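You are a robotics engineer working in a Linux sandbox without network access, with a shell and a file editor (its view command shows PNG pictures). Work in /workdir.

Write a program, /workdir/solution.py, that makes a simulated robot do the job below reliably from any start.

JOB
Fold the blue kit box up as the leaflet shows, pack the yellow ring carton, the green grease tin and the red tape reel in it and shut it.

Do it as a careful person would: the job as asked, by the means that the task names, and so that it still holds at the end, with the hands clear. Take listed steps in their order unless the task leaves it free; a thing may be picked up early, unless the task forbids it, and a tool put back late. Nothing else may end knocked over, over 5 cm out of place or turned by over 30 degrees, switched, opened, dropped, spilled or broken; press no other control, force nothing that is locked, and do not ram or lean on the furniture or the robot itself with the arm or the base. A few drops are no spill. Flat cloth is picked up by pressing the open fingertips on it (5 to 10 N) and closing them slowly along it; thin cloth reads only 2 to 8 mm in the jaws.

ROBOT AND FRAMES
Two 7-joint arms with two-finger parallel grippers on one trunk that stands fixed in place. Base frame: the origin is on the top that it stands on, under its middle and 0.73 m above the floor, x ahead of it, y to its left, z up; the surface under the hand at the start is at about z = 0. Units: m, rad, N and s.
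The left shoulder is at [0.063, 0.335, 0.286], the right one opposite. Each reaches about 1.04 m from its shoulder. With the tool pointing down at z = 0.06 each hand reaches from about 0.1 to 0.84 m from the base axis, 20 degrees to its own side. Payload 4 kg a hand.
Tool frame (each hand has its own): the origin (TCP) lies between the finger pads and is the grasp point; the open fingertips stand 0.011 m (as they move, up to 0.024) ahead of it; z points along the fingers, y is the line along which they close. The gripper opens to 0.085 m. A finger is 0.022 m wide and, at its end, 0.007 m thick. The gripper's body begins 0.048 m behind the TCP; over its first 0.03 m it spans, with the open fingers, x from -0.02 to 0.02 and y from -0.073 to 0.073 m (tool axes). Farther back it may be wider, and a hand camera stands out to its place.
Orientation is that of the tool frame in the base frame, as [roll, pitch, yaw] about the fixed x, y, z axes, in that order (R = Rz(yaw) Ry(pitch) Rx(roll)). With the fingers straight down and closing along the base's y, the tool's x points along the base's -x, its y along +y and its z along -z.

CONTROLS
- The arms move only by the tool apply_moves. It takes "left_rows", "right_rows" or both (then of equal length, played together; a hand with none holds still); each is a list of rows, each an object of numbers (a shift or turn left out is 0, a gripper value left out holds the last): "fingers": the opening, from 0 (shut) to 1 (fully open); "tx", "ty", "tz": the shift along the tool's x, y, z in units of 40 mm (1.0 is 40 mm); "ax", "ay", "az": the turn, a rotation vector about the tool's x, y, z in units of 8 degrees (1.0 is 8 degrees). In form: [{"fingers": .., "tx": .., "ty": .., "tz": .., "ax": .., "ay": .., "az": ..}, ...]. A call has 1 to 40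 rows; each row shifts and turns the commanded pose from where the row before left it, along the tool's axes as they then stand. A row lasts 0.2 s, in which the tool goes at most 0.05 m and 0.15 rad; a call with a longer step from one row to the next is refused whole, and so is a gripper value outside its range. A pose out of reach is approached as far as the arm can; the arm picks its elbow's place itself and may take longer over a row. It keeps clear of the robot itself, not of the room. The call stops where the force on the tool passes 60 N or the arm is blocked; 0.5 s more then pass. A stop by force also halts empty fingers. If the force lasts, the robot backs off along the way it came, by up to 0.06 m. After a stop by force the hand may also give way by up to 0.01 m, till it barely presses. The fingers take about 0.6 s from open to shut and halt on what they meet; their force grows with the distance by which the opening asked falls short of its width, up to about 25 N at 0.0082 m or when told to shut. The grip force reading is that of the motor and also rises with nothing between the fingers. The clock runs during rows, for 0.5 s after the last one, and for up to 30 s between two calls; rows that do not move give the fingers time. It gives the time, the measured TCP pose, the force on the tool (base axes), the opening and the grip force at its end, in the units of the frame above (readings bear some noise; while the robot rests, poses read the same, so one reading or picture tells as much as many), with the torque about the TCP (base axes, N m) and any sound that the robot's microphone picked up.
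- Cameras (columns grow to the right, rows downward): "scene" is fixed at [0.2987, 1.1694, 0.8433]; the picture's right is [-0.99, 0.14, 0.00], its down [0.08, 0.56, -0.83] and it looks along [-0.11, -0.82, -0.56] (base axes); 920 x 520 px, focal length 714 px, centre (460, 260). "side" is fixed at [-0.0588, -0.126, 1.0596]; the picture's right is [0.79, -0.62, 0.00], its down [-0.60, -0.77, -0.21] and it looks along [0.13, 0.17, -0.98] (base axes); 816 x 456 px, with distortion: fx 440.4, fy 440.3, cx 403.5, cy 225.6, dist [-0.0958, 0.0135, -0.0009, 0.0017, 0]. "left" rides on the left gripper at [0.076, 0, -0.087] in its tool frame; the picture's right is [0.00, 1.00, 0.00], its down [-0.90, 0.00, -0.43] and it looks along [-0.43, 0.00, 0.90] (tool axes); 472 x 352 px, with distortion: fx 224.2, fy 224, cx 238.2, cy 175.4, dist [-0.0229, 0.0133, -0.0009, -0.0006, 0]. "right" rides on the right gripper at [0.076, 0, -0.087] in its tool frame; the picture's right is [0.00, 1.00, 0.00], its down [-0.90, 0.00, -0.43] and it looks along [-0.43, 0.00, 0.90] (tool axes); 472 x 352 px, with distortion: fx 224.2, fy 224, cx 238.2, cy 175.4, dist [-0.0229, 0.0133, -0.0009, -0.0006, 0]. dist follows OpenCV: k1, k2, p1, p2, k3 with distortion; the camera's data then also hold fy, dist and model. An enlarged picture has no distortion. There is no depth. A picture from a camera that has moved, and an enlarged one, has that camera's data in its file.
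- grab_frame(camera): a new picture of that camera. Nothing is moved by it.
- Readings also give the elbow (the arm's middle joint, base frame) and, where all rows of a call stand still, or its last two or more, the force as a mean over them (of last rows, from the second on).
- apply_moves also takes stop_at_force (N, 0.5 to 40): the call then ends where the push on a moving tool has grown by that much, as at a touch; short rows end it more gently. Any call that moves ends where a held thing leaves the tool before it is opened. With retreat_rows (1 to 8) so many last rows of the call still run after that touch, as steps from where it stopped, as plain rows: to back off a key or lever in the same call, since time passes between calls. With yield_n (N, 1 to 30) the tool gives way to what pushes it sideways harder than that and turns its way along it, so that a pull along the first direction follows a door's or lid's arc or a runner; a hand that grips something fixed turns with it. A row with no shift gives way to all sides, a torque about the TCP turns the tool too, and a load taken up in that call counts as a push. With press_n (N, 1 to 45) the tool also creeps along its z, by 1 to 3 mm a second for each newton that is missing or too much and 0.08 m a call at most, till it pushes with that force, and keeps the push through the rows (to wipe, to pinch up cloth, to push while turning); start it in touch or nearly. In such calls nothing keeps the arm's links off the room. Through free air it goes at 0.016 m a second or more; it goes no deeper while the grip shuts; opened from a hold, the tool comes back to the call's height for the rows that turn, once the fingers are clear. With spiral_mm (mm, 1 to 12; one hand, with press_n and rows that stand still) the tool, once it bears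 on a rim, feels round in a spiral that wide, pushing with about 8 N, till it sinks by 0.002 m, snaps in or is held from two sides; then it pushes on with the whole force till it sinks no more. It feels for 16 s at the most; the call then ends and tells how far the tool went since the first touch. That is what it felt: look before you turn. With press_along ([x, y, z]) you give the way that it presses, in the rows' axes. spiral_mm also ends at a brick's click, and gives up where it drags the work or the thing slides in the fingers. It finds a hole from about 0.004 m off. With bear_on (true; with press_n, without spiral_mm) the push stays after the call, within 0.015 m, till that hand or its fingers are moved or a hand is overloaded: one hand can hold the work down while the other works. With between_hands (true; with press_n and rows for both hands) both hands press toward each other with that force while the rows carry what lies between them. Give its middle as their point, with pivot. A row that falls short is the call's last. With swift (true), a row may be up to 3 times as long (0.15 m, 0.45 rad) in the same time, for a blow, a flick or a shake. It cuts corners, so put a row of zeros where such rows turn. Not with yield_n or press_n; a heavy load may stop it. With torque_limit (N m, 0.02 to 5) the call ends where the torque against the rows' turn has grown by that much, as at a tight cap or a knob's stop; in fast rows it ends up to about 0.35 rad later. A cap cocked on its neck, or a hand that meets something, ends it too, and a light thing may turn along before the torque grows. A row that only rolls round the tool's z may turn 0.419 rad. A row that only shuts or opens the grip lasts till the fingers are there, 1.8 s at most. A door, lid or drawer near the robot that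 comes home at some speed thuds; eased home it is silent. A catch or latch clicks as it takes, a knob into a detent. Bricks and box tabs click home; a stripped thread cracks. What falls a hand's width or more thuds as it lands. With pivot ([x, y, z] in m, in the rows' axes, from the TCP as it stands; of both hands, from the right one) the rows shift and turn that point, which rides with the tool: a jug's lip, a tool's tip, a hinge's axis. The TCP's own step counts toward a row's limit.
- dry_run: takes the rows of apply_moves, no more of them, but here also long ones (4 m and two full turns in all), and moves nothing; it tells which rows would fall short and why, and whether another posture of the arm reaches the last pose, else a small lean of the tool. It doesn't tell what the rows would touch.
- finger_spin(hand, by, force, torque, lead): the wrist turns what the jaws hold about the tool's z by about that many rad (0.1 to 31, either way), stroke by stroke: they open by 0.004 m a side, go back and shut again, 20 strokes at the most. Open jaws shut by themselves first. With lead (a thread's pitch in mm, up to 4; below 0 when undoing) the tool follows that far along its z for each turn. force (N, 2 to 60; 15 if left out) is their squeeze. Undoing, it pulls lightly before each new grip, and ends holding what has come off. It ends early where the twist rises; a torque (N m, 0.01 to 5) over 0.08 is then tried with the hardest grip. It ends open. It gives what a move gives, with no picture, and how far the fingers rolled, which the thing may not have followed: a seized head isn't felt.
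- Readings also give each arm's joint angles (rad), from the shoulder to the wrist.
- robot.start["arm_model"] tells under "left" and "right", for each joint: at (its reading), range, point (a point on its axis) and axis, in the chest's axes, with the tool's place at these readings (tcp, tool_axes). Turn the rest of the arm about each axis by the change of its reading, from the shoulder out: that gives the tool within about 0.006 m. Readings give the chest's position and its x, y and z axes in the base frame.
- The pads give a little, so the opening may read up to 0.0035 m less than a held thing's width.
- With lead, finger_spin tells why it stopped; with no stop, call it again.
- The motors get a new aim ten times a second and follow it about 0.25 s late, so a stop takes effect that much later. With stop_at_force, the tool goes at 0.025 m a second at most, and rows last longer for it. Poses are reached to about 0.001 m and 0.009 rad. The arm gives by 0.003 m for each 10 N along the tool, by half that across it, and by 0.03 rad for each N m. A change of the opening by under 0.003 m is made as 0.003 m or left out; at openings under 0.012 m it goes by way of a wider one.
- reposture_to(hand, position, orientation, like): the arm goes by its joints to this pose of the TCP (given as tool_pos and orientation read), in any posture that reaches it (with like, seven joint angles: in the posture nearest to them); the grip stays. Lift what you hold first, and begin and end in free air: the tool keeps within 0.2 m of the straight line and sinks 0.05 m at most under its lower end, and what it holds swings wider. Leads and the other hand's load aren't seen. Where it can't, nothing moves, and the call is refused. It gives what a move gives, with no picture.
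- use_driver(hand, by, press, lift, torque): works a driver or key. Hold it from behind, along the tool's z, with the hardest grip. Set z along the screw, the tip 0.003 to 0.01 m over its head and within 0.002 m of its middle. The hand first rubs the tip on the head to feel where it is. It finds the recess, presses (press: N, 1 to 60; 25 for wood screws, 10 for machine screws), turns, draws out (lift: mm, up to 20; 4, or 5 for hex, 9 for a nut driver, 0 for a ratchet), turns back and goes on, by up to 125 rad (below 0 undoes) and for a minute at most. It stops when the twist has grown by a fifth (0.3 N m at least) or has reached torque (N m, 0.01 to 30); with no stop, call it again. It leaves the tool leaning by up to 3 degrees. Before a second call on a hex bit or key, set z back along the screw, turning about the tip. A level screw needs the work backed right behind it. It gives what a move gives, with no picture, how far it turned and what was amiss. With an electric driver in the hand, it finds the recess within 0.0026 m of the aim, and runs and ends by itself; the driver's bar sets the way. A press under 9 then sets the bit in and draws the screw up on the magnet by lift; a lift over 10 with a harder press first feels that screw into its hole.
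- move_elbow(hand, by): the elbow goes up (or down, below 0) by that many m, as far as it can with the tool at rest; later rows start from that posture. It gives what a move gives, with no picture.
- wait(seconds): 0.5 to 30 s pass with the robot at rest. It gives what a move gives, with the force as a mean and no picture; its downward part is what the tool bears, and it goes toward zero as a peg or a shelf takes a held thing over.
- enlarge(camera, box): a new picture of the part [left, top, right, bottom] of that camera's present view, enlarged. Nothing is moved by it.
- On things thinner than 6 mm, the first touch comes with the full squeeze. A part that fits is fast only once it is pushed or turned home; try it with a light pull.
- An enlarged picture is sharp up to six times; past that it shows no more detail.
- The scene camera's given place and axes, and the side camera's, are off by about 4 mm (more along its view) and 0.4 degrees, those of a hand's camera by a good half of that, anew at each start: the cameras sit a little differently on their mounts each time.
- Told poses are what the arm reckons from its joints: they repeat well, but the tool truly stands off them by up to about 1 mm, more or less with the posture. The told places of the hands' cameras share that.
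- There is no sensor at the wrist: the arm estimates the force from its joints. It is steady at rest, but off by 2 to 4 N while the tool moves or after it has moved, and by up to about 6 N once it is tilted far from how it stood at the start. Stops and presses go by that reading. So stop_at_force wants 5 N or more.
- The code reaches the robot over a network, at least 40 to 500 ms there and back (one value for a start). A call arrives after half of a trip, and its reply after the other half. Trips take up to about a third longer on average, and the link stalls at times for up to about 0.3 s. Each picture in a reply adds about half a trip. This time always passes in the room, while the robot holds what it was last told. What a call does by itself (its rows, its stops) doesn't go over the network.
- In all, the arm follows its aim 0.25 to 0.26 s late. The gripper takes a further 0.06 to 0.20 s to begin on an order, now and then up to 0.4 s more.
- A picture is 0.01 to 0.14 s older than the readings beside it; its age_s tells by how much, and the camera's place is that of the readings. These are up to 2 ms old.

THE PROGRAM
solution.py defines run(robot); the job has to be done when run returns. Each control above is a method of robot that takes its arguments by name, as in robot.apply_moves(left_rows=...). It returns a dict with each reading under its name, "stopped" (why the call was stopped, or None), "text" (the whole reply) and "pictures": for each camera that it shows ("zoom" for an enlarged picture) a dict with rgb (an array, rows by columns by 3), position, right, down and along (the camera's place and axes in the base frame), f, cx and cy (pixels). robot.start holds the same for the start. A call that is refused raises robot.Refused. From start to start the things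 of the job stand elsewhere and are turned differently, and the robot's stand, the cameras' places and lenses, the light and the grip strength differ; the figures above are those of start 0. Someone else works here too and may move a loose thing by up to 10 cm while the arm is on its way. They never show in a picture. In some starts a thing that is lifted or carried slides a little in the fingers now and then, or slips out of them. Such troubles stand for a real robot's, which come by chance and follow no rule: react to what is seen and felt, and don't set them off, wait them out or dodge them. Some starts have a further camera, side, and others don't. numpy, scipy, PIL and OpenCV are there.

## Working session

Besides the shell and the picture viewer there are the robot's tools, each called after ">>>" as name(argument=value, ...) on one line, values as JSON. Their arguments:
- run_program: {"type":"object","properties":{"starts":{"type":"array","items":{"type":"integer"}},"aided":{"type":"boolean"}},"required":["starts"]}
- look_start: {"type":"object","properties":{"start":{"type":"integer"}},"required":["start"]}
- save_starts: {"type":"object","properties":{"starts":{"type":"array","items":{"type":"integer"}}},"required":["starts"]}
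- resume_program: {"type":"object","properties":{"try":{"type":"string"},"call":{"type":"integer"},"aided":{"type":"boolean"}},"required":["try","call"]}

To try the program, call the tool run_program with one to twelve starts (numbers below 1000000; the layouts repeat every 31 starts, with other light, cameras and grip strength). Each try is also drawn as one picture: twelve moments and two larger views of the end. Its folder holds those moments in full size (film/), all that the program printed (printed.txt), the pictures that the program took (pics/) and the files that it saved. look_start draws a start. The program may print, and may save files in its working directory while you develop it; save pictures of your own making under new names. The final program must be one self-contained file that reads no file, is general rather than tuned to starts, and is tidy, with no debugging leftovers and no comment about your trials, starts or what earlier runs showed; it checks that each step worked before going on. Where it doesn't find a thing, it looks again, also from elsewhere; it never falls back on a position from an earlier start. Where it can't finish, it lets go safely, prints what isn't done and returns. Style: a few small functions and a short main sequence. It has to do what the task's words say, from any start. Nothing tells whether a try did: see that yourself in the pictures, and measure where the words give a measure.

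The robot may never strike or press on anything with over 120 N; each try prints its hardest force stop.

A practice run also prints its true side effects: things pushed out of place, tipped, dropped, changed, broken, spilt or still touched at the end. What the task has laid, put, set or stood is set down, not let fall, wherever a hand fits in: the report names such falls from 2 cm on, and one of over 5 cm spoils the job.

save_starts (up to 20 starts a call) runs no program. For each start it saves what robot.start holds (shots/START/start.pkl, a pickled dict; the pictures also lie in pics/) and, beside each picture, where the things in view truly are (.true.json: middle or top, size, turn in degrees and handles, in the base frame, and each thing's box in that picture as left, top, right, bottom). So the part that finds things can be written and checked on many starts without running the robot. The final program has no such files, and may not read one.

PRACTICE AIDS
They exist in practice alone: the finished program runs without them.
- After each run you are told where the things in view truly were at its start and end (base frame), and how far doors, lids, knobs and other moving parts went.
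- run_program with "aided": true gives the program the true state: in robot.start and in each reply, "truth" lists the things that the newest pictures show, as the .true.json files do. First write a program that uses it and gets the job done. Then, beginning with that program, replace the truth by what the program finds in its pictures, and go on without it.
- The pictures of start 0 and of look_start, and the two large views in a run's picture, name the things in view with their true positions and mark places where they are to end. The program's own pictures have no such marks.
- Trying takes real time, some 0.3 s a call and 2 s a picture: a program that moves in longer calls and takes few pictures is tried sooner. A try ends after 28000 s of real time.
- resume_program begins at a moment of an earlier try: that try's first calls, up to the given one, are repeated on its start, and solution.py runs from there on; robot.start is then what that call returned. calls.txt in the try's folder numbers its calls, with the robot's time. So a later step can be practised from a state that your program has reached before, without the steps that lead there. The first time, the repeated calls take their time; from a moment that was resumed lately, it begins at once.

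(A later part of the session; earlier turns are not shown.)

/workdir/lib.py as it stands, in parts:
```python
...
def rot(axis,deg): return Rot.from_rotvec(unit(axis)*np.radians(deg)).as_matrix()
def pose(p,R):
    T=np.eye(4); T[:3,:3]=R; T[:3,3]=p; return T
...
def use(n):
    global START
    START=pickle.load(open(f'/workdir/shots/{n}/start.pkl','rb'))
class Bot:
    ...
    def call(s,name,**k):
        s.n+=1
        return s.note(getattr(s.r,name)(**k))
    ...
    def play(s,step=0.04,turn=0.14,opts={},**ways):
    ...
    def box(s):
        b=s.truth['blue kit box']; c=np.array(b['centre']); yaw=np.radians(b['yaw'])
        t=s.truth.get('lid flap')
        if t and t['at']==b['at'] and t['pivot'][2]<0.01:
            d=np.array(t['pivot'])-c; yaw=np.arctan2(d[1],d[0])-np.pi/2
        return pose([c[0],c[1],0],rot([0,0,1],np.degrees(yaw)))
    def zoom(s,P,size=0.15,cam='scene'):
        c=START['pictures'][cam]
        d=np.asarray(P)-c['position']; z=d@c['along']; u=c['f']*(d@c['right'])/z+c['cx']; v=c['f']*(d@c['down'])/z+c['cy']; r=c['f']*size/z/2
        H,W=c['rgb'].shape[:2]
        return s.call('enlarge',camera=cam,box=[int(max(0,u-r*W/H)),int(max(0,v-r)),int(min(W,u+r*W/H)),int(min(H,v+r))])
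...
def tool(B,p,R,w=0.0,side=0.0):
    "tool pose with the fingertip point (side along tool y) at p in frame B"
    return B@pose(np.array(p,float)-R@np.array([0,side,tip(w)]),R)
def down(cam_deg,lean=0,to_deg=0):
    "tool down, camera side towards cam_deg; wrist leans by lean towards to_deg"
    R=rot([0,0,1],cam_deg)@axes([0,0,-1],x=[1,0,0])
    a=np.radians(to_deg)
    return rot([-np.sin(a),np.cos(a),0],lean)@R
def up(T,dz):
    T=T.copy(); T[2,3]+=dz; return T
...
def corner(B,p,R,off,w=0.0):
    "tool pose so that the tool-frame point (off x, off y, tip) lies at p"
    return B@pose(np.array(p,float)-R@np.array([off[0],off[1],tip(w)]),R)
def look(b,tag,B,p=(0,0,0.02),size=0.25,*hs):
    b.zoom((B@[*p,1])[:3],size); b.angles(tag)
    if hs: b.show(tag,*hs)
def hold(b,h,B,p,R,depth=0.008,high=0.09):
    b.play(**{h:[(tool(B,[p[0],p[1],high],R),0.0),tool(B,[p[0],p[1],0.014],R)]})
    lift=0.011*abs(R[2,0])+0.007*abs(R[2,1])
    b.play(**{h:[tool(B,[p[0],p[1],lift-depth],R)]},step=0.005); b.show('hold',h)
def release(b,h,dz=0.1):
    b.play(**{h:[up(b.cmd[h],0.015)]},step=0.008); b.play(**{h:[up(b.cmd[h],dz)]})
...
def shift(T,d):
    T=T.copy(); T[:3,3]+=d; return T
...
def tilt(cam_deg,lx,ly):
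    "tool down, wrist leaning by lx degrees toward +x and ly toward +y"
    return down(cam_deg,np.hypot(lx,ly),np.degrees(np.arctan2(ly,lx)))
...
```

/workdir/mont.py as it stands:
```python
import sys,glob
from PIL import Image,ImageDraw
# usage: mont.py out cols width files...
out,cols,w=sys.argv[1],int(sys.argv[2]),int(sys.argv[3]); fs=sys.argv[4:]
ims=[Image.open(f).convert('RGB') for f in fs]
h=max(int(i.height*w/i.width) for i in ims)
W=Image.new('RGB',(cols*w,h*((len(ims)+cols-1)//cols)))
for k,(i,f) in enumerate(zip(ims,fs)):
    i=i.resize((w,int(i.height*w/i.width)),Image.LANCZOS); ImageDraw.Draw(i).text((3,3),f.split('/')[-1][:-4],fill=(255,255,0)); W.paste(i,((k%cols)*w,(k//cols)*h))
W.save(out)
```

```bash
cd /workdir; sed -n '218,228p' runs/045_start8/calls.txt; cat > exp/e28.py <<'EOF'
def run(robot):
    use(8)
    b=Bot(robot); b.zoom([0.25,0.1,0],0.4); B=pose([0.2598,0.1808,0],rot([0,0,1],-176.2)); h='right'
    Hf=B@pose([0,0.0817,0],rot([0,0,1],90))
    see=lambda t:look(b,t,B,(0,0.0,0.06),0.25,h,'left')
    e=lambda a:np.array([np.cos(np.radians(a)),0,np.sin(np.radians(a))])
    def P(bw,l,lean,gap=0):
        R=down(0,lean,0); a=bw+l
        c=np.array([0,0,0.0015])+0.039*e(bw)+0.1545*e(a)+0.0015*e(a-90)
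        d=R[:,2] if a<90-lean else -e(a)
        p=c+d*0.018+R[:,0]*gap
        return (corner(Hf,p,R,(-0.011,0)),0.0)
    T=b.cmd['left']; b.play(left=[shift(T,-T[:3,2]*0.01)],step=0.005); b.play(left=[shift(T,-T[:3,2]*0.08)])
    R=tilt(270,-14,-25); H=lambda d:corner(B,np.array([0,-0.083,0.042])+R[:,2]*d,R,(-0.005,0))
    b.play(left=[H(-0.04),H(-0.008)]); b.play(left=[H(0.005)],step=0.004); see('hold')
    bw=20; l=0
    b.play(right=[(up(P(bw,l,20,0.02)[0],0.06),0.0),P(bw,l,20,0.02)]); b.play(right=[P(bw,l,20,-0.002)],step=0.008)
    b.play(right=[P(a,l+(10-l)*min(1,(a-bw)/25),20,-0.002) for a in np.linspace(bw,55,7)],step=0.02); see('55')
    b.play(right=[P(a,10,20) for a in range(60,91,5)],step=0.02); see('90')
    b.play(right=[P(86,a,20) for a in range(15,51,5)],step=0.02); see('50')
    b.play(right=[P(82,a,20-(a-50)*0.3) for a in range(55,81,5)],step=0.015); see('80')
    b.play(right=[P(82,a,11) for a in range(82,91,2)],step=0.006); see('88')
    r=b.play(right=[P(85,92,11),P(90,90,11),P(90,91,11)],step=0.004); see('shut'); print('heard' in r['text'])
    b.play(right=[up(b.cmd[h],0.01)],step=0.004); see('10')
    b.play(right=[up(b.cmd[h],0.03)],step=0.01); see('40')
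EOF
./mk exp/e28.py
```

```text
218 347.6 s apply_moves
219 347.9 s enlarge
220 349.8 s apply_moves
221 350.1 s enlarge
222 352.0 s apply_moves
223 353.2 s apply_moves
224 353.5 s enlarge
225 357.8 s apply_moves
226 359.2 s apply_moves
227 359.4 s enlarge
228 362.7 s apply_moves
```

>>> resume_program(try="045_start8", call=223, aided=true)

```text
start 8: the program ran to its end; ended at 385 s after 24 calls; force stops 0; side effects: kit box front is still touched; kit box roll is still touched; kit box lid is still touched; picture: runs/047_start8/film.png
truly, at the start (base frame, m): blue kit box middle [0.214, 0.049, 0.002], turned -172.0 degrees; yellow ring carton middle [0.186, 0.325, 0.009], turned 36.0 degrees; blue kit box inside top [0.214, 0.047, 0.003], turned -172.0 degrees; green grease tin middle [0.176, -0.363, 0.009], turned 133.0 degrees; red tape reel middle [0.038, -0.222, 0.009], turned 64.0 degrees; leaflet middle [0.511, -0.101, 0.133], turned -90.0 degrees; blue kit box left lid wing middle [0.332, -0.137, 0.002], turned to 0.0 degrees (shut 90.0, open 0.0); blue kit box lid flap middle [0.253, -0.237, 0.002], turned to 0.0 degrees (shut 90.0, open 0.0); blue kit box lid middle [0.241, -0.147, 0.002], turned to 0.0 degrees (shut 90.0, open 0.0); blue kit box left front ear middle [0.3, 0.164, 0.002], turned to 0.0 degrees (shut 90.0, open 0.0); blue kit box left side middle [0.314, 0.063, 0.002], turned to 0.0 degrees (shut 90.0, open 0.0); blue kit box left back ear middle [0.327, -0.037, 0.002], turned to 0.0 degrees (shut 90.0, open 0.0); blue kit box front wall middle [0.2, 0.149, 0.002], turned to -0.0 degrees (shut 90.0, open 0.0); blue kit box wall top middle [0.197, 0.172, 0.002], turned to 0.0 degrees (shut 90.0, open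 0.0); blue kit box inner wall middle [0.194, 0.194, 0.002], turned to 0.0 degrees (shut 90.0, open 0.0); blue kit box right lid wing middle [0.15, -0.162, 0.002], turned to 0.0 degrees (shut 90.0, open 0.0)
truly, at the end (base frame, m): blue kit box middle [0.261, 0.183, 0.002], turned -176.0 degrees; yellow ring carton middle [0.186, 0.325, 0.009], turned 36.0 degrees; blue kit box inside top [0.261, 0.182, 0.003], turned -176.0 degrees; green grease tin middle [0.176, -0.363, 0.009], turned 133.0 degrees; red tape reel middle [0.038, -0.222, 0.009], turned 64.0 degrees; blue kit box lid flap middle [0.256, 0.254, 0.069], turned to 88.8 degrees (shut 90.0, open 0.0); blue kit box wall top middle [0.256, 0.261, 0.04], turned to 94.4 degrees (shut 90.0, open 0.0); blue kit box inner wall middle [0.256, 0.258, 0.021], turned to 84.5 degrees (shut 90.0, open 0.0); blue kit box lid middle [0.261, 0.176, 0.062], turned to 73.1 degrees (shut 90.0, open 0.0); blue kit box right lid wing middle [0.183, 0.178, 0.049], turned to 87.0 degrees (shut 90.0, open 0.0); blue kit box left lid wing middle [0.338, 0.187, 0.049], turned to 87.0 degrees (shut 90.0, open 0.0); blue kit box right side middle [0.179, 0.178, 0.021], turned to 89.7 degrees (shut 90.0, open 0.0); blue kit box left side middle [0.342, 0.189, 0.021], turned to 89.7 degrees (shut 90.0, open 0.0); blue kit box back wall middle [0.266, 0.102, 0.021], turned to 90.6 degrees (shut 90.0, open 0.0); blue kit box right back ear middle [0.206, 0.102, 0.021], turned to 89.9 degrees (shut 90.0, open 0.0); blue kit box left back ear middle [0.325, 0.109, 0.021], turned to 90.0 degrees (shut 90.0, open 0.0)
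truly, parts that move: blue kit box left lid wing turns from 90 (shut) to 0 (open) degrees: 0 at the start, 0 to 87.1 on the way, 87 at the end; blue kit box lid flap turns from 90 (shut) to 0 (open) degrees: 0 at the start, 0 to 111.4 on the way, 88.8 at the end; blue kit box lid turns from 90 (shut) to 0 (open) degrees: 0 at the start, -0.7 to 77.6 on the way, 73.1 at the end; blue kit box left front ear turns from 90 (shut) to 0 (open) degrees: 0 at the start, 0 to 0 on the way, 0 at the end; blue kit box left side turns from 90 (shut) to 0 (open) degrees: 0 at the start, 0 to 89.7 on the way, 89.7 at the end; blue kit box left back ear turns from 90 (shut) to 0 (open) degrees: 0 at the start, 0 to 116.9 on the way, 90 at the end; blue kit box front wall turns from 90 (shut) to 0 (open) degrees: -0 at the start, -0 to -0 on the way, -0 at the end; blue kit box wall top turns from 90 (shut) to 0 (open) degrees: 0 at the start, 0 to 95 on the way, 94.4 at the end
cmd restored (353.2, (0.276, 0.2264, 0.0274), (0.2734, -0.0243, 0.1312)) (353.2, (0.2761, 0.2265, 0.0275), (0.2732, -0.024, 0.1312))
[6] hold iw=99 wt=80 lf=89 ls=88 llw=85 rlw=86 rs=88 lbe=90 rbe=87 bw=20 ([0.26, 0.182, 0.002], -177.0, 0)
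    r e [-0.3  0.7  1. ] F [ 2.1  2.5 -0.6] w 0.03 g 0.0
    l e [0.2 1.1 4.1] F [0.9 0.6 9.6] w 0.0 g 20.1
[10] 55 l=8 bw=56 ([0.26, 0.182, 0.002], -177.0, 1)
    r e [-0.3  0.3  0.6] F [-0.4  0.2 -0.8] w 0.0 g 15.2
    l e [0.1 1.1 4. ] F [0.4 0.8 9.4] w 0.0 g 20.6
[12] 90 l=10 rbe=89 bw=89 ([0.26, 0.182, 0.002], -176.0, 1)
    r e [0.  0.2 0.8] F [ 0.4 -2.1 -0.9] w 0.0 g 15.0
    l e [-0.  1.  4.] F [0.5 0.6 9.2] w 0.0 g 20.5
[14] 50 l=44 bw=91 ([0.26, 0.182, 0.002], -176.0, 0)
    r e [-0.4  0.1  0.6] F [-0.2 -3.3  2.1] w 0.0 g 15.1
    l e [-0.  1.  4.] F [0.6 0.4 9.1] w 0.0 g 20.3
[16] 80 l=70 
    r e [-0.1 -0.4  0.9] F [ 0.7 -0.9  1.6] w 0.0 g 15.0
    l e [-0.  1.  4.] F [0.5 0.2 9.5] w 0.0 g 20.3
[18] 88 lf=92 l=78 llw=86 
    r e [ 0.6 -0.6  7. ] F [-2.5 -4.9 12. ] w 0.0 g 14.9
    l e [-0.  1.  4.] F [0.6 0.5 9.1] w 0.0 g 20.2
[20] shut iw=86 wt=93 lf=94 lbe=117 rbe=117 bw=92 ([0.261, 0.184, 0.001], -176.0, 0)
    r e [ 1.8 -4.6 26.4] F [ -6.7 -26.4  46.4] w 0.0 g 14.6
    l e [0.6 2.7 4.1] F [0.2 3.8 8.9] w 0.0 g 20.1
False
[22] 10 iw=84 wt=95 ls=90 rs=90 ([0.261, 0.184, 0.002], -176.0, 0)
    r e [ 1.9 -4.2 16.3] F [ -4.5 -19.1  31. ] w 0.0 g 15.3
    l e [0.6 2.8 3.9] F [0.2 4.1 8.8] w 0.0 g 20.4
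[24] 40 lf=89 l=73 lbe=90 rbe=90 bw=91 ([0.261, 0.183, 0.002], -176.0, 0)
    r e [ 0.1 -0.2  1.5] F [-0.2  0.2  0. ] w 0.0 g 15.3
    l e [0.7 1.6 4.2] F [0.4 2.1 7.5] w 0.0 g 20.6
```

```bash
cd /workdir; sed -n '236,242p' runs/047_start8/calls.txt; cat > exp/e29.py <<'EOF'
def run(robot):
    use(8)
    b=Bot(robot); b.zoom([0.25,0.1,0],0.4); B=pose([0.260,0.1818,0],rot([0,0,1],-176.2)); h='right'
    Hf=B@pose([0,0.0817,0],rot([0,0,1],90))
    see=lambda t:look(b,t,B,(0,0.0,0.04),0.2,h,'left')
    e=lambda a:np.array([np.cos(np.radians(a)),0,np.sin(np.radians(a))])
    def P(bw,l,lean,gap=0):
        R=down(0,lean,0); a=bw+l
        c=np.array([0,0,0.0015])+0.039*e(bw)+0.1545*e(a)+0.0015*e(a-90)
        d=R[:,2] if a<90-lean else -e(a)
        p=c+d*0.018+R[:,0]*gap
        return (corner(Hf,p,R,(-0.011,0)),0.0)
    b.play(right=[P(82,83,11)],step=0.006); see('83')
    R=tilt(270,-14,-25); H=lambda y,z:corner(B,[0,y,z],R,(-0.011,0))
    b.play(left=[H(-0.080,0.055),H(-0.068,0.055)],step=0.004); see('tuck')
    b.play(right=[P(82,91,11)],step=0.004); see('91')
    b.play(left=[H(-0.095,0.06),H(-0.12,0.09)],step=0.01); see('off')
    r=b.play(right=[P(82,98,11),P(82,100,11)],step=0.004); see('shut'); print('heard' in r['text'])
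    b.play(right=[up(b.cmd[h],0.01)],step=0.004); see('10')
    b.play(right=[up(b.cmd[h],0.03)],step=0.01); see('40')
    b.play(right=[up(b.cmd[h],0.06)],step=0.01); see('100')
EOF
./mk exp/e29.py
```

```text
236 373.5 s apply_moves
237 373.8 s enlarge
238 375.9 s apply_moves
239 376.2 s enlarge
240 378.1 s apply_moves
241 378.4 s enlarge
242 380.8 s apply_moves
```

>>> resume_program(try="047_start8", call=238, aided=true)

```text
start 8: the program ran to its end; ended at 395 s after 17 calls; force stops 0; side effects: kit box lid is still touched; picture: runs/048_start8/film.png
truly, at the start (base frame, m): blue kit box middle [0.214, 0.049, 0.002], turned -172.0 degrees; yellow ring carton middle [0.186, 0.325, 0.009], turned 36.0 degrees; blue kit box inside top [0.214, 0.047, 0.003], turned -172.0 degrees; green grease tin middle [0.176, -0.363, 0.009], turned 133.0 degrees; red tape reel middle [0.038, -0.222, 0.009], turned 64.0 degrees; leaflet middle [0.511, -0.101, 0.133], turned -90.0 degrees; blue kit box left lid wing middle [0.332, -0.137, 0.002], turned to 0.0 degrees (shut 90.0, open 0.0); blue kit box lid flap middle [0.253, -0.237, 0.002], turned to 0.0 degrees (shut 90.0, open 0.0); blue kit box lid middle [0.241, -0.147, 0.002], turned to 0.0 degrees (shut 90.0, open 0.0); blue kit box left front ear middle [0.3, 0.164, 0.002], turned to 0.0 degrees (shut 90.0, open 0.0); blue kit box left side middle [0.314, 0.063, 0.002], turned to 0.0 degrees (shut 90.0, open 0.0); blue kit box left back ear middle [0.327, -0.037, 0.002], turned to 0.0 degrees (shut 90.0, open 0.0); blue kit box front wall middle [0.2, 0.149, 0.002], turned to -0.0 degrees (shut 90.0, open 0.0); blue kit box wall top middle [0.197, 0.172, 0.002], turned to 0.0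 degrees (shut 90.0, open 0.0); blue kit box inner wall middle [0.194, 0.194, 0.002], turned to 0.0 degrees (shut 90.0, open 0.0); blue kit box right lid wing middle [0.15, -0.162, 0.002], turned to 0.0 degrees (shut 90.0, open 0.0)
truly, at the end (base frame, m): blue kit box middle [0.26, 0.181, 0.002], turned -177.0 degrees; yellow ring carton middle [0.186, 0.325, 0.009], turned 36.0 degrees; blue kit box inside top [0.26, 0.179, 0.003], turned -177.0 degrees; green grease tin middle [0.176, -0.363, 0.009], turned 133.0 degrees; red tape reel middle [0.038, -0.222, 0.009], turned 64.0 degrees; blue kit box lid flap middle [0.258, 0.221, 0.122], turned to 88.7 degrees (shut 90.0, open 0.0); blue kit box wall top middle [0.256, 0.259, 0.041], turned to 80.3 degrees (shut 90.0, open 0.0); blue kit box lid middle [0.262, 0.151, 0.087], turned to 64.6 degrees (shut 90.0, open 0.0); blue kit box front wall middle [0.255, 0.263, 0.021], turned to 89.3 degrees (shut 90.0, open 0.0); blue kit box inner wall middle [0.256, 0.255, 0.022], turned to 98.5 degrees (shut 90.0, open 0.0); blue kit box right lid wing middle [0.184, 0.158, 0.077], turned to 86.5 degrees (shut 90.0, open 0.0); blue kit box left lid wing middle [0.339, 0.167, 0.077], turned to 86.2 degrees (shut 90.0, open 0.0); blue kit box right side middle [0.179, 0.176, 0.021], turned to 89.2 degrees (shut 90.0, open 0.0); blue kit box left side middle [0.342, 0.186, 0.021], turned to 89.2 degrees (shut 90.0, open 0.0); blue kit box back wall middle [0.265, 0.095, 0.021], turned to 77.5 degrees (shut 90.0, open 0.0); blue kit box right back ear middle [0.206, 0.099, 0.021], turned to 88.4 degrees (shut 90.0, open 0.0)
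truly, parts that move: blue kit box left lid wing turns from 90 (shut) to 0 (open) degrees: 0 at the start, 0 to 87.1 on the way, 86.2 at the end; blue kit box lid flap turns from 90 (shut) to 0 (open) degrees: 0 at the start, 0 to 102.6 on the way, 88.7 at the end; blue kit box lid turns from 90 (shut) to 0 (open) degrees: 0 at the start, -0.7 to 91.8 on the way, 64.6 at the end; blue kit box left front ear turns from 90 (shut) to 0 (open) degrees: 0 at the start, 0 to 0 on the way, 0 at the end; blue kit box left side turns from 90 (shut) to 0 (open) degrees: 0 at the start, 0 to 89.2 on the way, 89.2 at the end; blue kit box left back ear turns from 90 (shut) to 0 (open) degrees: 0 at the start, 0 to 89.9 on the way, 89.8 at the end; blue kit box front wall turns from 90 (shut) to 0 (open) degrees: -0 at the start, -0 to 90 on the way, 89.3 at the end; blue kit box wall top turns from 90 (shut) to 0 (open) degrees: 0 at the start, 0 to 80.3 on the way, 80.3 at the end
cmd restored (375.9, (0.2577, 0.2775, 0.0608), (0.2579, 0.2071, 0.1063)) (375.9, (0.2577, 0.2774, 0.061), (0.2578, 0.2074, 0.1064))
[3] 83 wt=80 lf=89 fw=89 iw=98 l=73 rlw=86 llw=86 rs=88 ls=88 bw=91 rbe=90 ([0.26, 0.182, 0.002], -176.0, 0)
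    r e [0.1 0.1 0.4] F [-1.4 -0.7  1.5] w 0.0 g 15.2
    l e [-0.   0.9  4.2] F [0.4 0.5 9.2] w 0.0 g 20.4
[5] tuck lf=101 ([0.26, 0.181, 0.002], -177.0, 0)
    r e [ 0.4 -0.1  0.8] F [-1.  -1.1  1.8] w 0.0 g 14.8
    l e [-0.6  0.7  0.9] F [ 0.1 -0.7 -0.4] w 0.0 g 19.9
[7] 91 lf=103 l=82 ([0.26, 0.18, 0.002], -177.0, 0)
    r e [ 0.4 -0.7  2. ] F [-0.8 -1.1  4.6] w 0.0 g 14.6
    l e [-0.5  1.5  0.6] F [-0.4  0.9  0.1] w 0.0 g 15.3
[9] off lf=95 ([0.26, 0.181, 0.002], -177.0, 0)
    r e [ 0.3 -0.2  0.8] F [-0.1  0.9  1.2] w 0.0 g 15.0
    l e [-0.4  0.6  2. ] F [-1.4 -3.2 -0.9] w 0.0 g 20.5
[11] shut lf=89 l=92 
    r e [ 0.2 -0.2  3.8] F [-1.  -1.2  8.1] w 0.0 g 14.7
    l e [-0.3  0.4  1.7] F [-1.6 -3.1 -0.3] w 0.0 g 19.8
False
[13] 10 l=91 bw=88 
    r e [-0.1 -0.   1.3] F [-0.1 -0.5  0.1] w 0.0 g 15.4
    l e [-0.3  0.4  1.6] F [-1.7 -3.4 -0.5] w 0.0 g 20.1
[15] 40 l=80 bw=85 
    r e [-0.2 -0.   1.1] F [-0.1  0.5 -0.5] w 0.0 g 17.7
    l e [-0.3  0.4  1.6] F [-1.8 -3.  -0.5] w 0.0 g 20.3
[17] 100 l=65 bw=78 rbe=88 
    r e [-0.1 -0.1  1.3] F [ 0.6  0.7 -1.3] w 0.0 g 20.5
    l e [-0.3  0.4  1.6] F [-1.5 -3.3 -0.5] w 0.0 g 20.5
```

```bash
cd /workdir; ls -t v | head -40; ls runs/003_start8/pics runs/004_start25/pics | head -40; cat layouts.py | head -30
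```

```text
m.png
layouts.png
rect.png
top_16.png
top_0.png
scene_30.png
scene_24.png
scene_18.png
scene_12.png
scene_6.png
scene_0.png
runs/003_start8/pics:
000_left.json
000_left.png
000_right.json
000_right.png
000_scene.json
000_scene.png
000_side.json
000_side.png
001_zoom.json
001_zoom.png
002_zoom.json
002_zoom.png
003_zoom.json
003_zoom.png
004_zoom.json
004_zoom.png
005_zoom.json
005_zoom.png
006_zoom.json
006_zoom.png

runs/004_start25/pics:
000_left.json
000_left.png
000_right.json
000_right.png
000_scene.json
000_scene.png
000_side.json
000_side.png
011_zoom.json
011_zoom.png
014_right.json
014_right.png
import json,glob,numpy as np,cv2
def things(n):
    out={}
    for f in sorted(glob.glob(f'/workdir/shots/{n}/pics/*.true.json')):
        for t in json.load(open(f))['things']: out.setdefault(t['name'],t)
    return out
half=np.array([(0,-163.5),(76,-163.5),(79,-127.5),(108,-127.5),(119,-108),(120.5,78),(119,105),(108,124),(77,124),(107.5,162),(107.5,255),(77,270),(60,304),(0,304)])/1000
OUT=np.vstack([half,half[::-1]*[-1,1]])
def R2(d): a=np.radians(d); return np.array([[np.cos(a),-np.sin(a)],[np.sin(a),np.cos(a)]])
if __name__=='__main__':
    S=200; W,H=290,230
    big=np.full((H*6,W*6,3),255,np.uint8)
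    for n in range(31):
        im=big[(n//6)*H:(n//6+1)*H,(n%6)*W:(n%6+1)*W]
        px=lambda p:np.round(np.c_[W/2-np.atleast_2d(p)[:,1]*S,H-70-np.atleast_2d(p)[:,0]*S]).astype(np.int32)
        T=things(n); b=T['blue kit box']
        cv2.fillPoly(im,[px(OUT@R2(b['yaw']).T+b['centre'][:2])],(200,130,80)); cv2.circle(im,tuple(px(b['centre'][:2])[0].tolist()),2,(0,0,0),-1)
        l=T.get('leaflet')
        if l: cv2.polylines(im,[px(np.array([(-.21,-.0965),(.21,-.0965),(.21,.0965),(-.21,.0965)])@R2(l['yaw']).T+l['centre'][:2])],True,(0,0,0))
        for k,c in (('yellow ring carton',(0,200,220)),('green grease tin',(0,160,0)),('red tape reel',(0,0,220))):
            if k in T: cv2.circle(im,tuple(px(T[k]['centre'][:2])[0].tolist()),6,c,-1)
        for k,t in T.items():
            if 'centre' in t and not any(w in k for w in('kit box','leaflet','carton','tin','reel')): cv2.circle(im,tuple(px(t['centre'][:2])[0].tolist()),4,(120,120,120),1); print(n,k,t['centre'])
        for p in((.06,.33),(.06,-.33),(0,0)):
            cv2.circle(im,tuple(px(p)[0].tolist()),10,(0,0,0),1)
            if p[1]: cv2.circle(im,tuple(px(p)[0].tolist()),54,(200,200,200),1)
        cv2.putText(im,str(n),(3,15),0,0.5,(0,0,0)); cv2.rectangle(im,(0,0),(W-1,H-1),(0,0,0))
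    cv2.imwrite('v/layouts.png',big)
```

```bash
cd /workdir; ls runs/004_start25/pics; python3 mont.py v/m.png 3 600 runs/003_start8/pics/00[1-6]_zoom.png
```

```text
000_left.json
000_left.png
000_right.json
000_right.png
000_scene.json
000_scene.png
000_side.json
000_side.png
011_zoom.json
011_zoom.png
014_right.json
014_right.png
```

View /workdir/v/m.png

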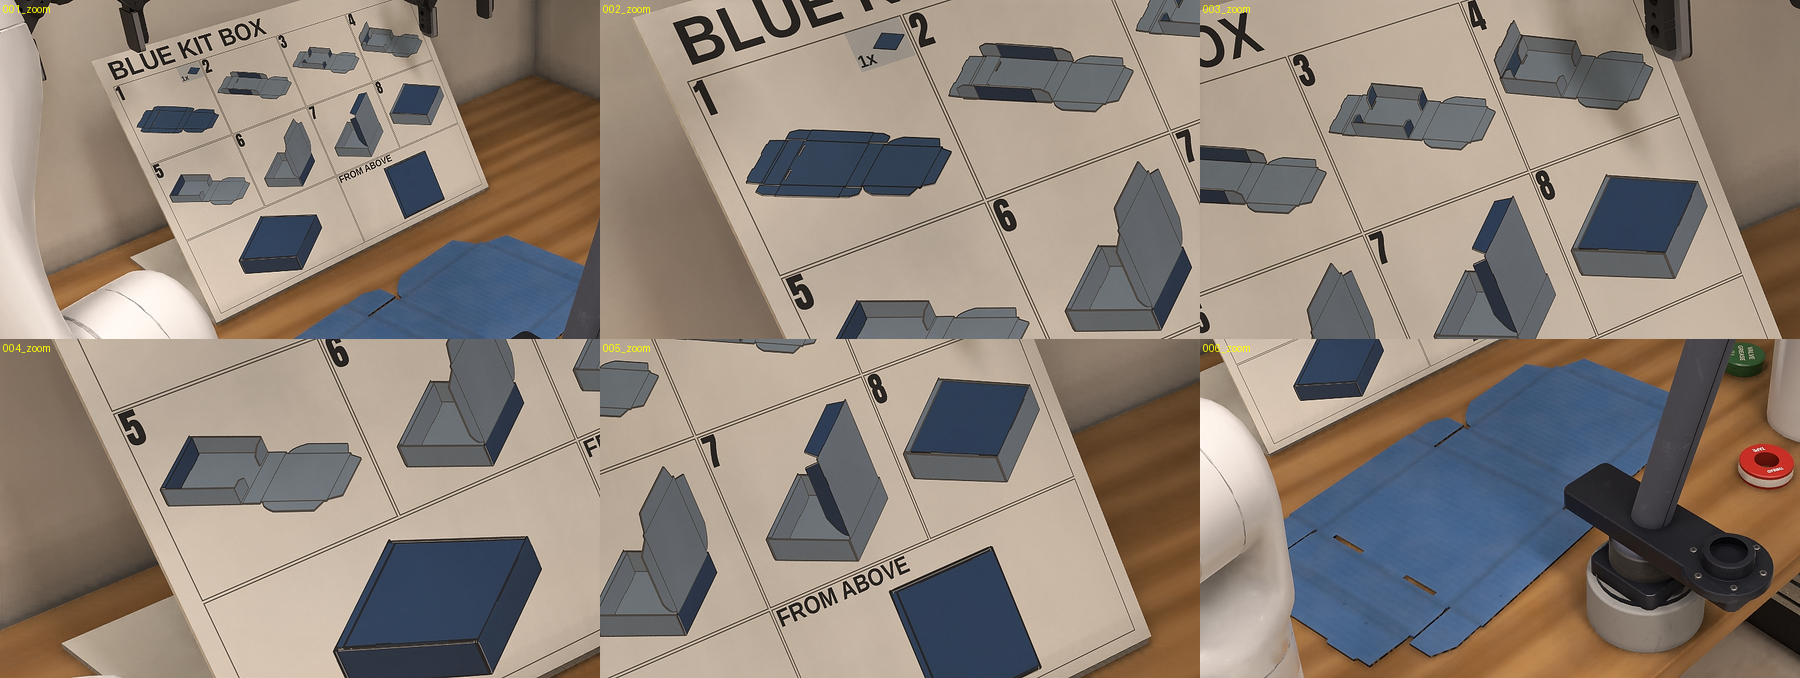

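View /workdir/v/rect.png

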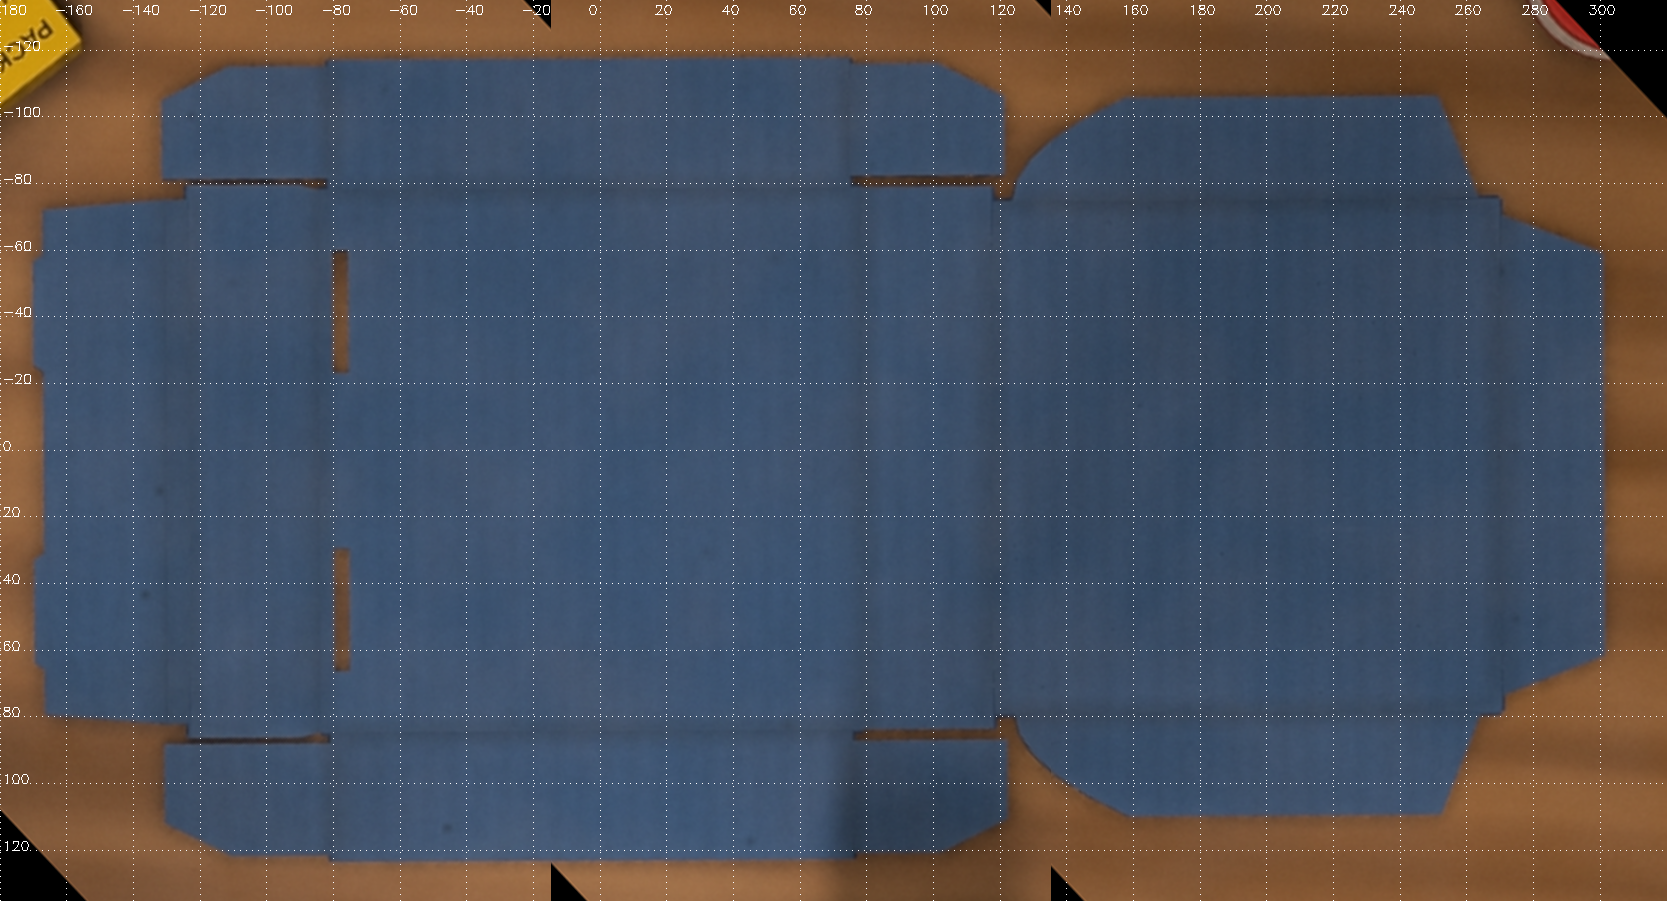

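```bash
cd /workdir; cat rect.py; cat exp/e22.py; cat runs/041_start8/printed.txt; grep -c . runs/041_start8/calls.txt
```

```text
import pickle,numpy as np,cv2,glob
from topview import project
B,out=pickle.load(open(glob.glob('runs/015*/z.pkl')[0],'rb'))
res=0.0003
ys=np.arange(-0.18,0.32,res); xs=np.arange(-0.135,0.135,res)
X,Y=np.meshgrid(xs,ys,indexing='ij')
P=np.stack([X,Y,np.full_like(X,0.003),np.ones_like(X)],-1)@B.T
im=np.zeros(X.shape+(3,),np.uint8)
for c,(a,b) in zip(out,[(-1,-0.015),(-0.015,0.135),(0.135,1)]):
    u,v,d=project(c,P[...,:3]); I=cv2.remap(c['rgb'],u.astype('f4')-0.5,v.astype('f4')-0.5,cv2.INTER_CUBIC)
    m=(Y>=a)&(Y<b); im[m]=I[m]
for y in range(-180,320,20):
    j=int((y/1000+0.18)/res); im[::6,j]=255; cv2.putText(im,str(y),(j-12,14),0,0.45,(255,255,255),1)
for x in range(-120,121,20):
    i=int((x/1000+0.135)/res); im[i,::6]=255; cv2.putText(im,str(x),(2,i),0,0.45,(255,255,255),1)
cv2.imwrite('v/rect.png',im[...,::-1])
def run(robot):
    use(8)
    b=Bot(robot); b.zoom([0.25,0.0,0],0.3); B=b.box()
    Hf=B@pose([0,-0.0816,0],rot([0,0,1],-90)); R=rot([1,0,0],17)@down(-90,0,0)
    G=lambda z:tool(Hf,[-0.0035,0,z],R)
    b.play(left=[(G(0.08),0.03),G(0.016)]); b.play(left=[(G(0.016),0.0)]*3); release(b,'right',0.06)
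    d=np.array([0,0.16,0]); b.play(left=[shift(b.cmd['left'],d)],step=0.02)
    b.play(left=[(b.cmd['left'],0.025)]*3); b.play(left=[up(b.cmd['left'],0.08)])
    b.zoom([0.25,0.1,0],0.4); B=b.box(); print(B[:2,3])
    b.play(left=[tool(B,[0.05,0.05,0.1],down(270,5,0))])
    hold(b,'right',B,(0,0.24),down(90,25,90),0.014)
    flap(b,'left',B,(0.077,0.178),0,30.5,-1)
    b.zoom([0.25,0.1,0],0.4); B=b.box()
    flap(b,'left',B,(-0.077,0.178),180,30.5,1)
cmd restored (246.5, (0.2482, 0.0949, 0.1074), (0.2628, -0.019, 0.0282)) (246.5, (0.248, 0.0948, 0.1073), (0.2628, -0.019, 0.0282))
[0.259 0.179]
    r e [ 0.3  0.1 15.6] F [-1.3 -4.  42.9] w 0.0 g 14.7
[15] in wt=80 lbe=90 rbe=87 iw=99 fw=89 ls=88 rs=89 lfe=90 rfe=90 ([0.264, 0.18, 0.002], -177.0, 0)
    l e [-8.9  1.1  1. ] F [-17.2  -1.4  -0.7] w 0.0487 g 8.0
[17] 45 rlw=38 ([0.265, 0.18, 0.002], -177.0, 0)
    l e [-7.3  1.8  1. ] F [-13.8   0.2   0.3] w 0.0479 g 6.3
[19] free rlw=15 ([0.266, 0.18, 0.002], -177.0, 0)
    l e [-0.3  0.8  0.4] F [-2.3 -1.3 -1. ] w 0.0451 g 0.1
[21] 90 rlw=81 
    l e [-3.5 -0.1  2.1] F [-7.  -2.1  1.5] w 0.0465 g 3.5
[23] top rlw=165 
    l e [ 0.  -1.2  3.6] F [-2.6 -0.7  6.4] w 0.0224 g 0.2
[25] free rlw=87 
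    l e [-0.1  0.8  1.4] F [-1.6 -2.9 -0.4] w 0.0216 g 0.1
[29] in llw=3 ([0.262, 0.18, 0.002], -176.0, 0)
    l e [9.4 2.6 2.5] F [13.5 -0.3  1.3] w 0.0476 g 6.9
[31] 45 llw=40 ([0.261, 0.18, 0.002], -176.0, 0)
    l e [7.1 2.5 2.4] F [10.3  1.5  0.8] w 0.0473 g 6.0
[33] free llw=16 
    l e [-0.5  0.6  0.3] F [-0.2 -2.5  2.3] w 0.0448 g 0.0
[35] 90 llw=81 ([0.26, 0.18, 0.002], -176.0, 0)
    l e [4.6 0.3 3.3] F [5.4 0.3 5.1] w 0.0459 g 3.1
[37] top llw=162 
    l e [ 0.1 -1.   4.1] F [ 0.3 -2.9  6.1] w 0.0232 g 0.2
[39] free llw=85 
    l e [-0.7  0.4  1.1] F [-0.4 -0.4 -1. ] w 0.0227 g 0.1
192
```

```bash
cd /workdir; cat > exp/e30.py <<'EOF'
def run(robot):
    use(8)
    b=Bot(robot); b.zoom([0.25,0.1,0],0.4); B=b.box(); h='right'
    Hf=B@pose([0,0.0817,0],rot([0,0,1],90))
    see=lambda t:look(b,t,B,(0,0.03,0.07),0.3,h,'left')
    def G(a,tl,d=0.032):
        t=np.radians(a); p=np.array([0.1915*np.cos(t),0,0.0015+0.1915*np.sin(t)])
        R=down(90,tl,180); return Hf@pose(p-R[:,2]*d,R)
    b.play(right=[(G(0,0),0.003)],step=0.008); b.play(right=[(G(0,0),0.0)]*2); see('pinch')
    release(b,'left',0.09)
    hold(b,'left',B,(-0.01,-0.02),tilt(270,-22,-22),0.005)
    b.play(right=[G(a,a*0.25) for a in range(5,86,5)],step=0.025); see('85')
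    b.play(right=[G(a,21) for a in range(75,29,-15)],step=0.035)
    T=b.cmd[h]
    b.play(right=[(T,0.05)]*3); b.play(right=[shift(T,-T[:3,2]*0.05)]); see('free')
    e=lambda a:np.array([np.cos(np.radians(a)),0,np.sin(np.radians(a))])
    def P(bw,l,lean,gap=0):
        R=down(0,lean,0); a=bw+l
        c=np.array([0,0,0.0015])+0.039*e(bw)+0.1545*e(a)+0.0015*e(a-90)
        d=R[:,2] if a<90-lean else -e(a)
        p=c+d*0.02+R[:,0]*gap
        return (corner(Hf,p,R,(-0.011,0)),0.0)
    T=b.cmd['left']; b.play(left=[shift(T,-T[:3,2]*0.01)],step=0.005); b.play(left=[shift(T,-T[:3,2]*0.08)])
    R=tilt(270,-14,-25); H=lambda d:corner(B,np.array([0,-0.083,0.042])+R[:,2]*d,R,(-0.003,0))
    b.play(left=[H(-0.04),H(-0.008)]); b.play(left=[H(0.005)],step=0.004)
    bw=31; l=0
    b.play(right=[(up(P(bw,l,25,0.035)[0],0.07),0.0),P(bw,l,25,0.035)]); b.play(right=[P(bw,l,25,-0.002)],step=0.008)
    b.play(right=[P(a,l+(10-l)*min(1,(a-bw)/25),25,-0.002) for a in np.linspace(bw,55,6)],step=0.02); see('55')
    b.play(right=[P(a,10,25) for a in range(60,91,5)]+[P(90,a,25) for a in range(15,51,5)],step=0.02); see('50')
EOF
./mk exp/e30.py
```

```text
(no output)
```

>>> resume_program(try="042_start8", call=205, aided=true)

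```text
start 8: the program ran to its end; ended at 372 s after 24 calls; force stops 0; side effects: kit box front is still touched; kit box roll is still touched; kit box lid is still touched; picture: runs/049_start8/film.png
truly, at the start (base frame, m): blue kit box middle [0.214, 0.049, 0.002], turned -172.0 degrees; yellow ring carton middle [0.186, 0.325, 0.009], turned 36.0 degrees; blue kit box inside top [0.214, 0.047, 0.003], turned -172.0 degrees; green grease tin middle [0.176, -0.363, 0.009], turned 133.0 degrees; red tape reel middle [0.038, -0.222, 0.009], turned 64.0 degrees; leaflet middle [0.511, -0.101, 0.133], turned -90.0 degrees; blue kit box left lid wing middle [0.332, -0.137, 0.002], turned to 0.0 degrees (shut 90.0, open 0.0); blue kit box lid flap middle [0.253, -0.237, 0.002], turned to 0.0 degrees (shut 90.0, open 0.0); blue kit box lid middle [0.241, -0.147, 0.002], turned to 0.0 degrees (shut 90.0, open 0.0); blue kit box left front ear middle [0.3, 0.164, 0.002], turned to 0.0 degrees (shut 90.0, open 0.0); blue kit box left side middle [0.314, 0.063, 0.002], turned to 0.0 degrees (shut 90.0, open 0.0); blue kit box left back ear middle [0.327, -0.037, 0.002], turned to 0.0 degrees (shut 90.0, open 0.0); blue kit box front wall middle [0.2, 0.149, 0.002], turned to -0.0 degrees (shut 90.0, open 0.0); blue kit box wall top middle [0.197, 0.172, 0.002], turned to 0.0 degrees (shut 90.0, open 0.0); blue kit box inner wall middle [0.194, 0.194, 0.002], turned to 0.0 degrees (shut 90.0, open 0.0); blue kit box right lid wing middle [0.15, -0.162, 0.002], turned to 0.0 degrees (shut 90.0, open 0.0)
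truly, at the end (base frame, m): blue kit box middle [0.261, 0.182, 0.002], turned -176.0 degrees; yellow ring carton middle [0.186, 0.325, 0.009], turned 36.0 degrees; blue kit box inside top [0.261, 0.181, 0.003], turned -176.0 degrees; green grease tin middle [0.176, -0.363, 0.009], turned 133.0 degrees; red tape reel middle [0.038, -0.222, 0.009], turned 64.0 degrees; blue kit box wall top middle [0.256, 0.26, 0.041], turned to 80.2 degrees (shut 90.0, open 0.0); blue kit box inner wall middle [0.256, 0.257, 0.022], turned to 98.6 degrees (shut 90.0, open 0.0); blue kit box lid flap middle [0.258, 0.231, 0.139], turned to 50.9 degrees (shut 90.0, open 0.0); blue kit box lid middle [0.262, 0.159, 0.091], turned to 48.0 degrees (shut 90.0, open 0.0); blue kit box right lid wing middle [0.184, 0.166, 0.082], turned to 86.5 degrees (shut 90.0, open 0.0); blue kit box left lid wing middle [0.34, 0.175, 0.082], turned to 85.1 degrees (shut 90.0, open 0.0); blue kit box left side middle [0.343, 0.187, 0.021], turned to 88.3 degrees (shut 90.0, open 0.0); blue kit box right side middle [0.179, 0.177, 0.021], turned to 88.5 degrees (shut 90.0, open 0.0); blue kit box back wall middle [0.266, 0.101, 0.021], turned to 90.6 degrees (shut 90.0, open 0.0); blue kit box right back ear middle [0.206, 0.101, 0.021], turned to 90.1 degrees (shut 90.0, open 0.0); blue kit box left back ear middle [0.325, 0.108, 0.022], turned to 90.1 degrees (shut 90.0, open 0.0)
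truly, parts that move: blue kit box left lid wing turns from 90 (shut) to 0 (open) degrees: 0 at the start, 0 to 85.1 on the way, 85.1 at the end; blue kit box lid flap turns from 90 (shut) to 0 (open) degrees: 0 at the start, 0 to 93.5 on the way, 50.9 at the end; blue kit box lid turns from 90 (shut) to 0 (open) degrees: 0 at the start, -0.3 to 48.2 on the way, 48 at the end; blue kit box left front ear turns from 90 (shut) to 0 (open) degrees: 0 at the start, 0 to 0 on the way, 0 at the end; blue kit box left side turns from 90 (shut) to 0 (open) degrees: 0 at the start, 0 to 88.4 on the way, 88.3 at the end; blue kit box left back ear turns from 90 (shut) to 0 (open) degrees: 0 at the start, 0 to 90.1 on the way, 90.1 at the end; blue kit box front wall turns from 90 (shut) to 0 (open) degrees: -0 at the start, -0 to -0 on the way, -0 at the end; blue kit box wall top turns from 90 (shut) to 0 (open) degrees: 0 at the start, 0 to 80.2 on the way, 80.2 at the end
cmd restored (327.0, (0.2739, 0.0107, 0.0282), (0.2781, -0.0722, 0.0466)) (327.0, (0.274, 0.0108, 0.0282), (0.278, -0.072, 0.0466))
[4] pinch lf=89 llw=85 rlw=86 lbe=90 rbe=87 ls=88 rs=88 iw=99 ([0.261, 0.18, 0.002], -176.0, 0)
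    r e [ 0.6 -0.8  1.4] F [ 0.8 -2.7  3.3] w 0.0031 g 4.5
    l e [-1.2  1.1 12.9] F [-0.3  2.6 38.6] w 0.0 g 15.2
    l e [-0.5  0.8  5. ] F [ 1.3 -2.3 11.1] w 0.0 g 20.7
[10] 85 lf=26 l=10 bw=76 rbe=88 wt=80 ([0.26, 0.181, 0.002], -176.0, 0)
    r e [-0.1  0.9  1.5] F [1.5 0.1 1.9] w 0.0031 g 4.9
    l e [-0.4  0.   5. ] F [ 1.1 -3.7 10.5] w 0.0 g 20.6
[14] free lf=51 l=-0 bw=29 rbe=87 
    r e [-0.2  0.1  1. ] F [ 0.3  1.9 -0.2] w 0.0504 g 0.1
    l e [-0.3  0.2  5. ] F [ 1.2 -3.  11.3] w 0.0 g 20.5
[22] 55 l=5 bw=59 ([0.261, 0.182, 0.002], -176.0, 0)
    r e [ 0.1 -0.4  0.8] F [ 1.2 -0.9 -1.2] w 0.0 g 15.4
    l e [0.9 2.  4.4] F [-0.3  1.7  8.5] w 0.0 g 20.5
[24] 50 l=48 bw=91 rbe=90 
    r e [ 0.2 -0.1  0.6] F [-0.5 -1.9  0.7] w 0.0 g 15.3
    l e [0.8 1.8 4.4] F [-0.4  1.5  8.4] w 0.0 g 20.5
```

```bash
cd /workdir; cat > exp/e31.py <<'EOF'
def run(robot):
    use(8)
    b=Bot(robot); b.zoom([0.25,0.1,0],0.4); B=pose([0.2606,0.1822,0],rot([0,0,1],-176.2)); h='right'
    Hf=B@pose([0,0.0817,0],rot([0,0,1],90))
    see=lambda t:look(b,t,B,(0,-0.02,0.06),0.22,h,'left')
    e=lambda a:np.array([np.cos(np.radians(a)),0,np.sin(np.radians(a))])
    def P(bw,l,lean,gap=0):
        R=down(0,lean,0); a=bw+l
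        c=np.array([0,0,0.0015])+0.039*e(bw)+0.1545*e(a)+0.0015*e(a-90)
        d=R[:,2] if a<90-lean else -e(a)
        p=c+d*0.02+R[:,0]*gap
        return (corner(Hf,p,R,(-0.011,0)),0.0)
    def Q(al,rel,lean,r=0.017,gap=0):
        a=180-al; p=np.array([0,0,0.0403])+0.1531*e(a)+r*e(a+rel)+(0.0015+gap)*e(a+rel-90)
        return corner(Hf,p,rot([1,0,0],-12)@down(180,lean,180),(-0.011,0))
    T=b.cmd['left']; b.play(left=[shift(T,-T[:3,2]*0.01)],step=0.005); b.play(left=[shift(T,-T[:3,2]*0.03+B[:3,1]*-0.03)]); see('left')
    b.play(right=[P(90,a,28) for a in range(53,63,3)],step=0.015)
    b.play(left=[shift(Q(28,51,28,0.06),[0,0,0.04]),Q(28,51,28,gap=0.015)]); see('over')
    b.play(left=[Q(a,52,28) for a in (28,25,22)],step=0.006); see('take')
    T=b.cmd[h]; S=lambda x,z:corner(Hf,[x,0,z],down(0,15,0),(-0.011,0))
    b.play(right=[shift(T,-T[:3,2]*0.03),S(0.015,0.10),S(0.015,0.02)]); b.play(right=[S(0.002,0.02)],step=0.006); see('behind')
    b.play(left=[Q(19,53,24),Q(16,56,20)]+[Q(16,a,18) for a in range(66,107,10)],step=0.005); see('tuck')
    b.play(left=[Q(12,102,16),Q(8,98,15)],step=0.005); see('in')
    T=b.cmd['left']; b.play(left=[shift(T,B[:3,1]*-0.015+[0,0,0.005])],step=0.005); see('off')
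    D=lambda z:tool(B,[0,-0.045,z],rot([0,1,0],-12)@down(270,10,270))
    b.play(left=[up(b.cmd['left'],0.03),D(0.085)]); r=b.play(left=[D(0.041)],step=0.006); see('shut'); print('heard' in r['text'])
    b.play(left=[D(0.06)],step=0.006); see('up')
    b.play(right=[S(0.02,0.02),S(0.03,0.1)],left=[D(0.15)]); see('free')
    b.call('wait',seconds=30); see('30s')
    b.call('wait',seconds=30); see('60s')
EOF
./mk exp/e31.py
```

```text
(no output)
```

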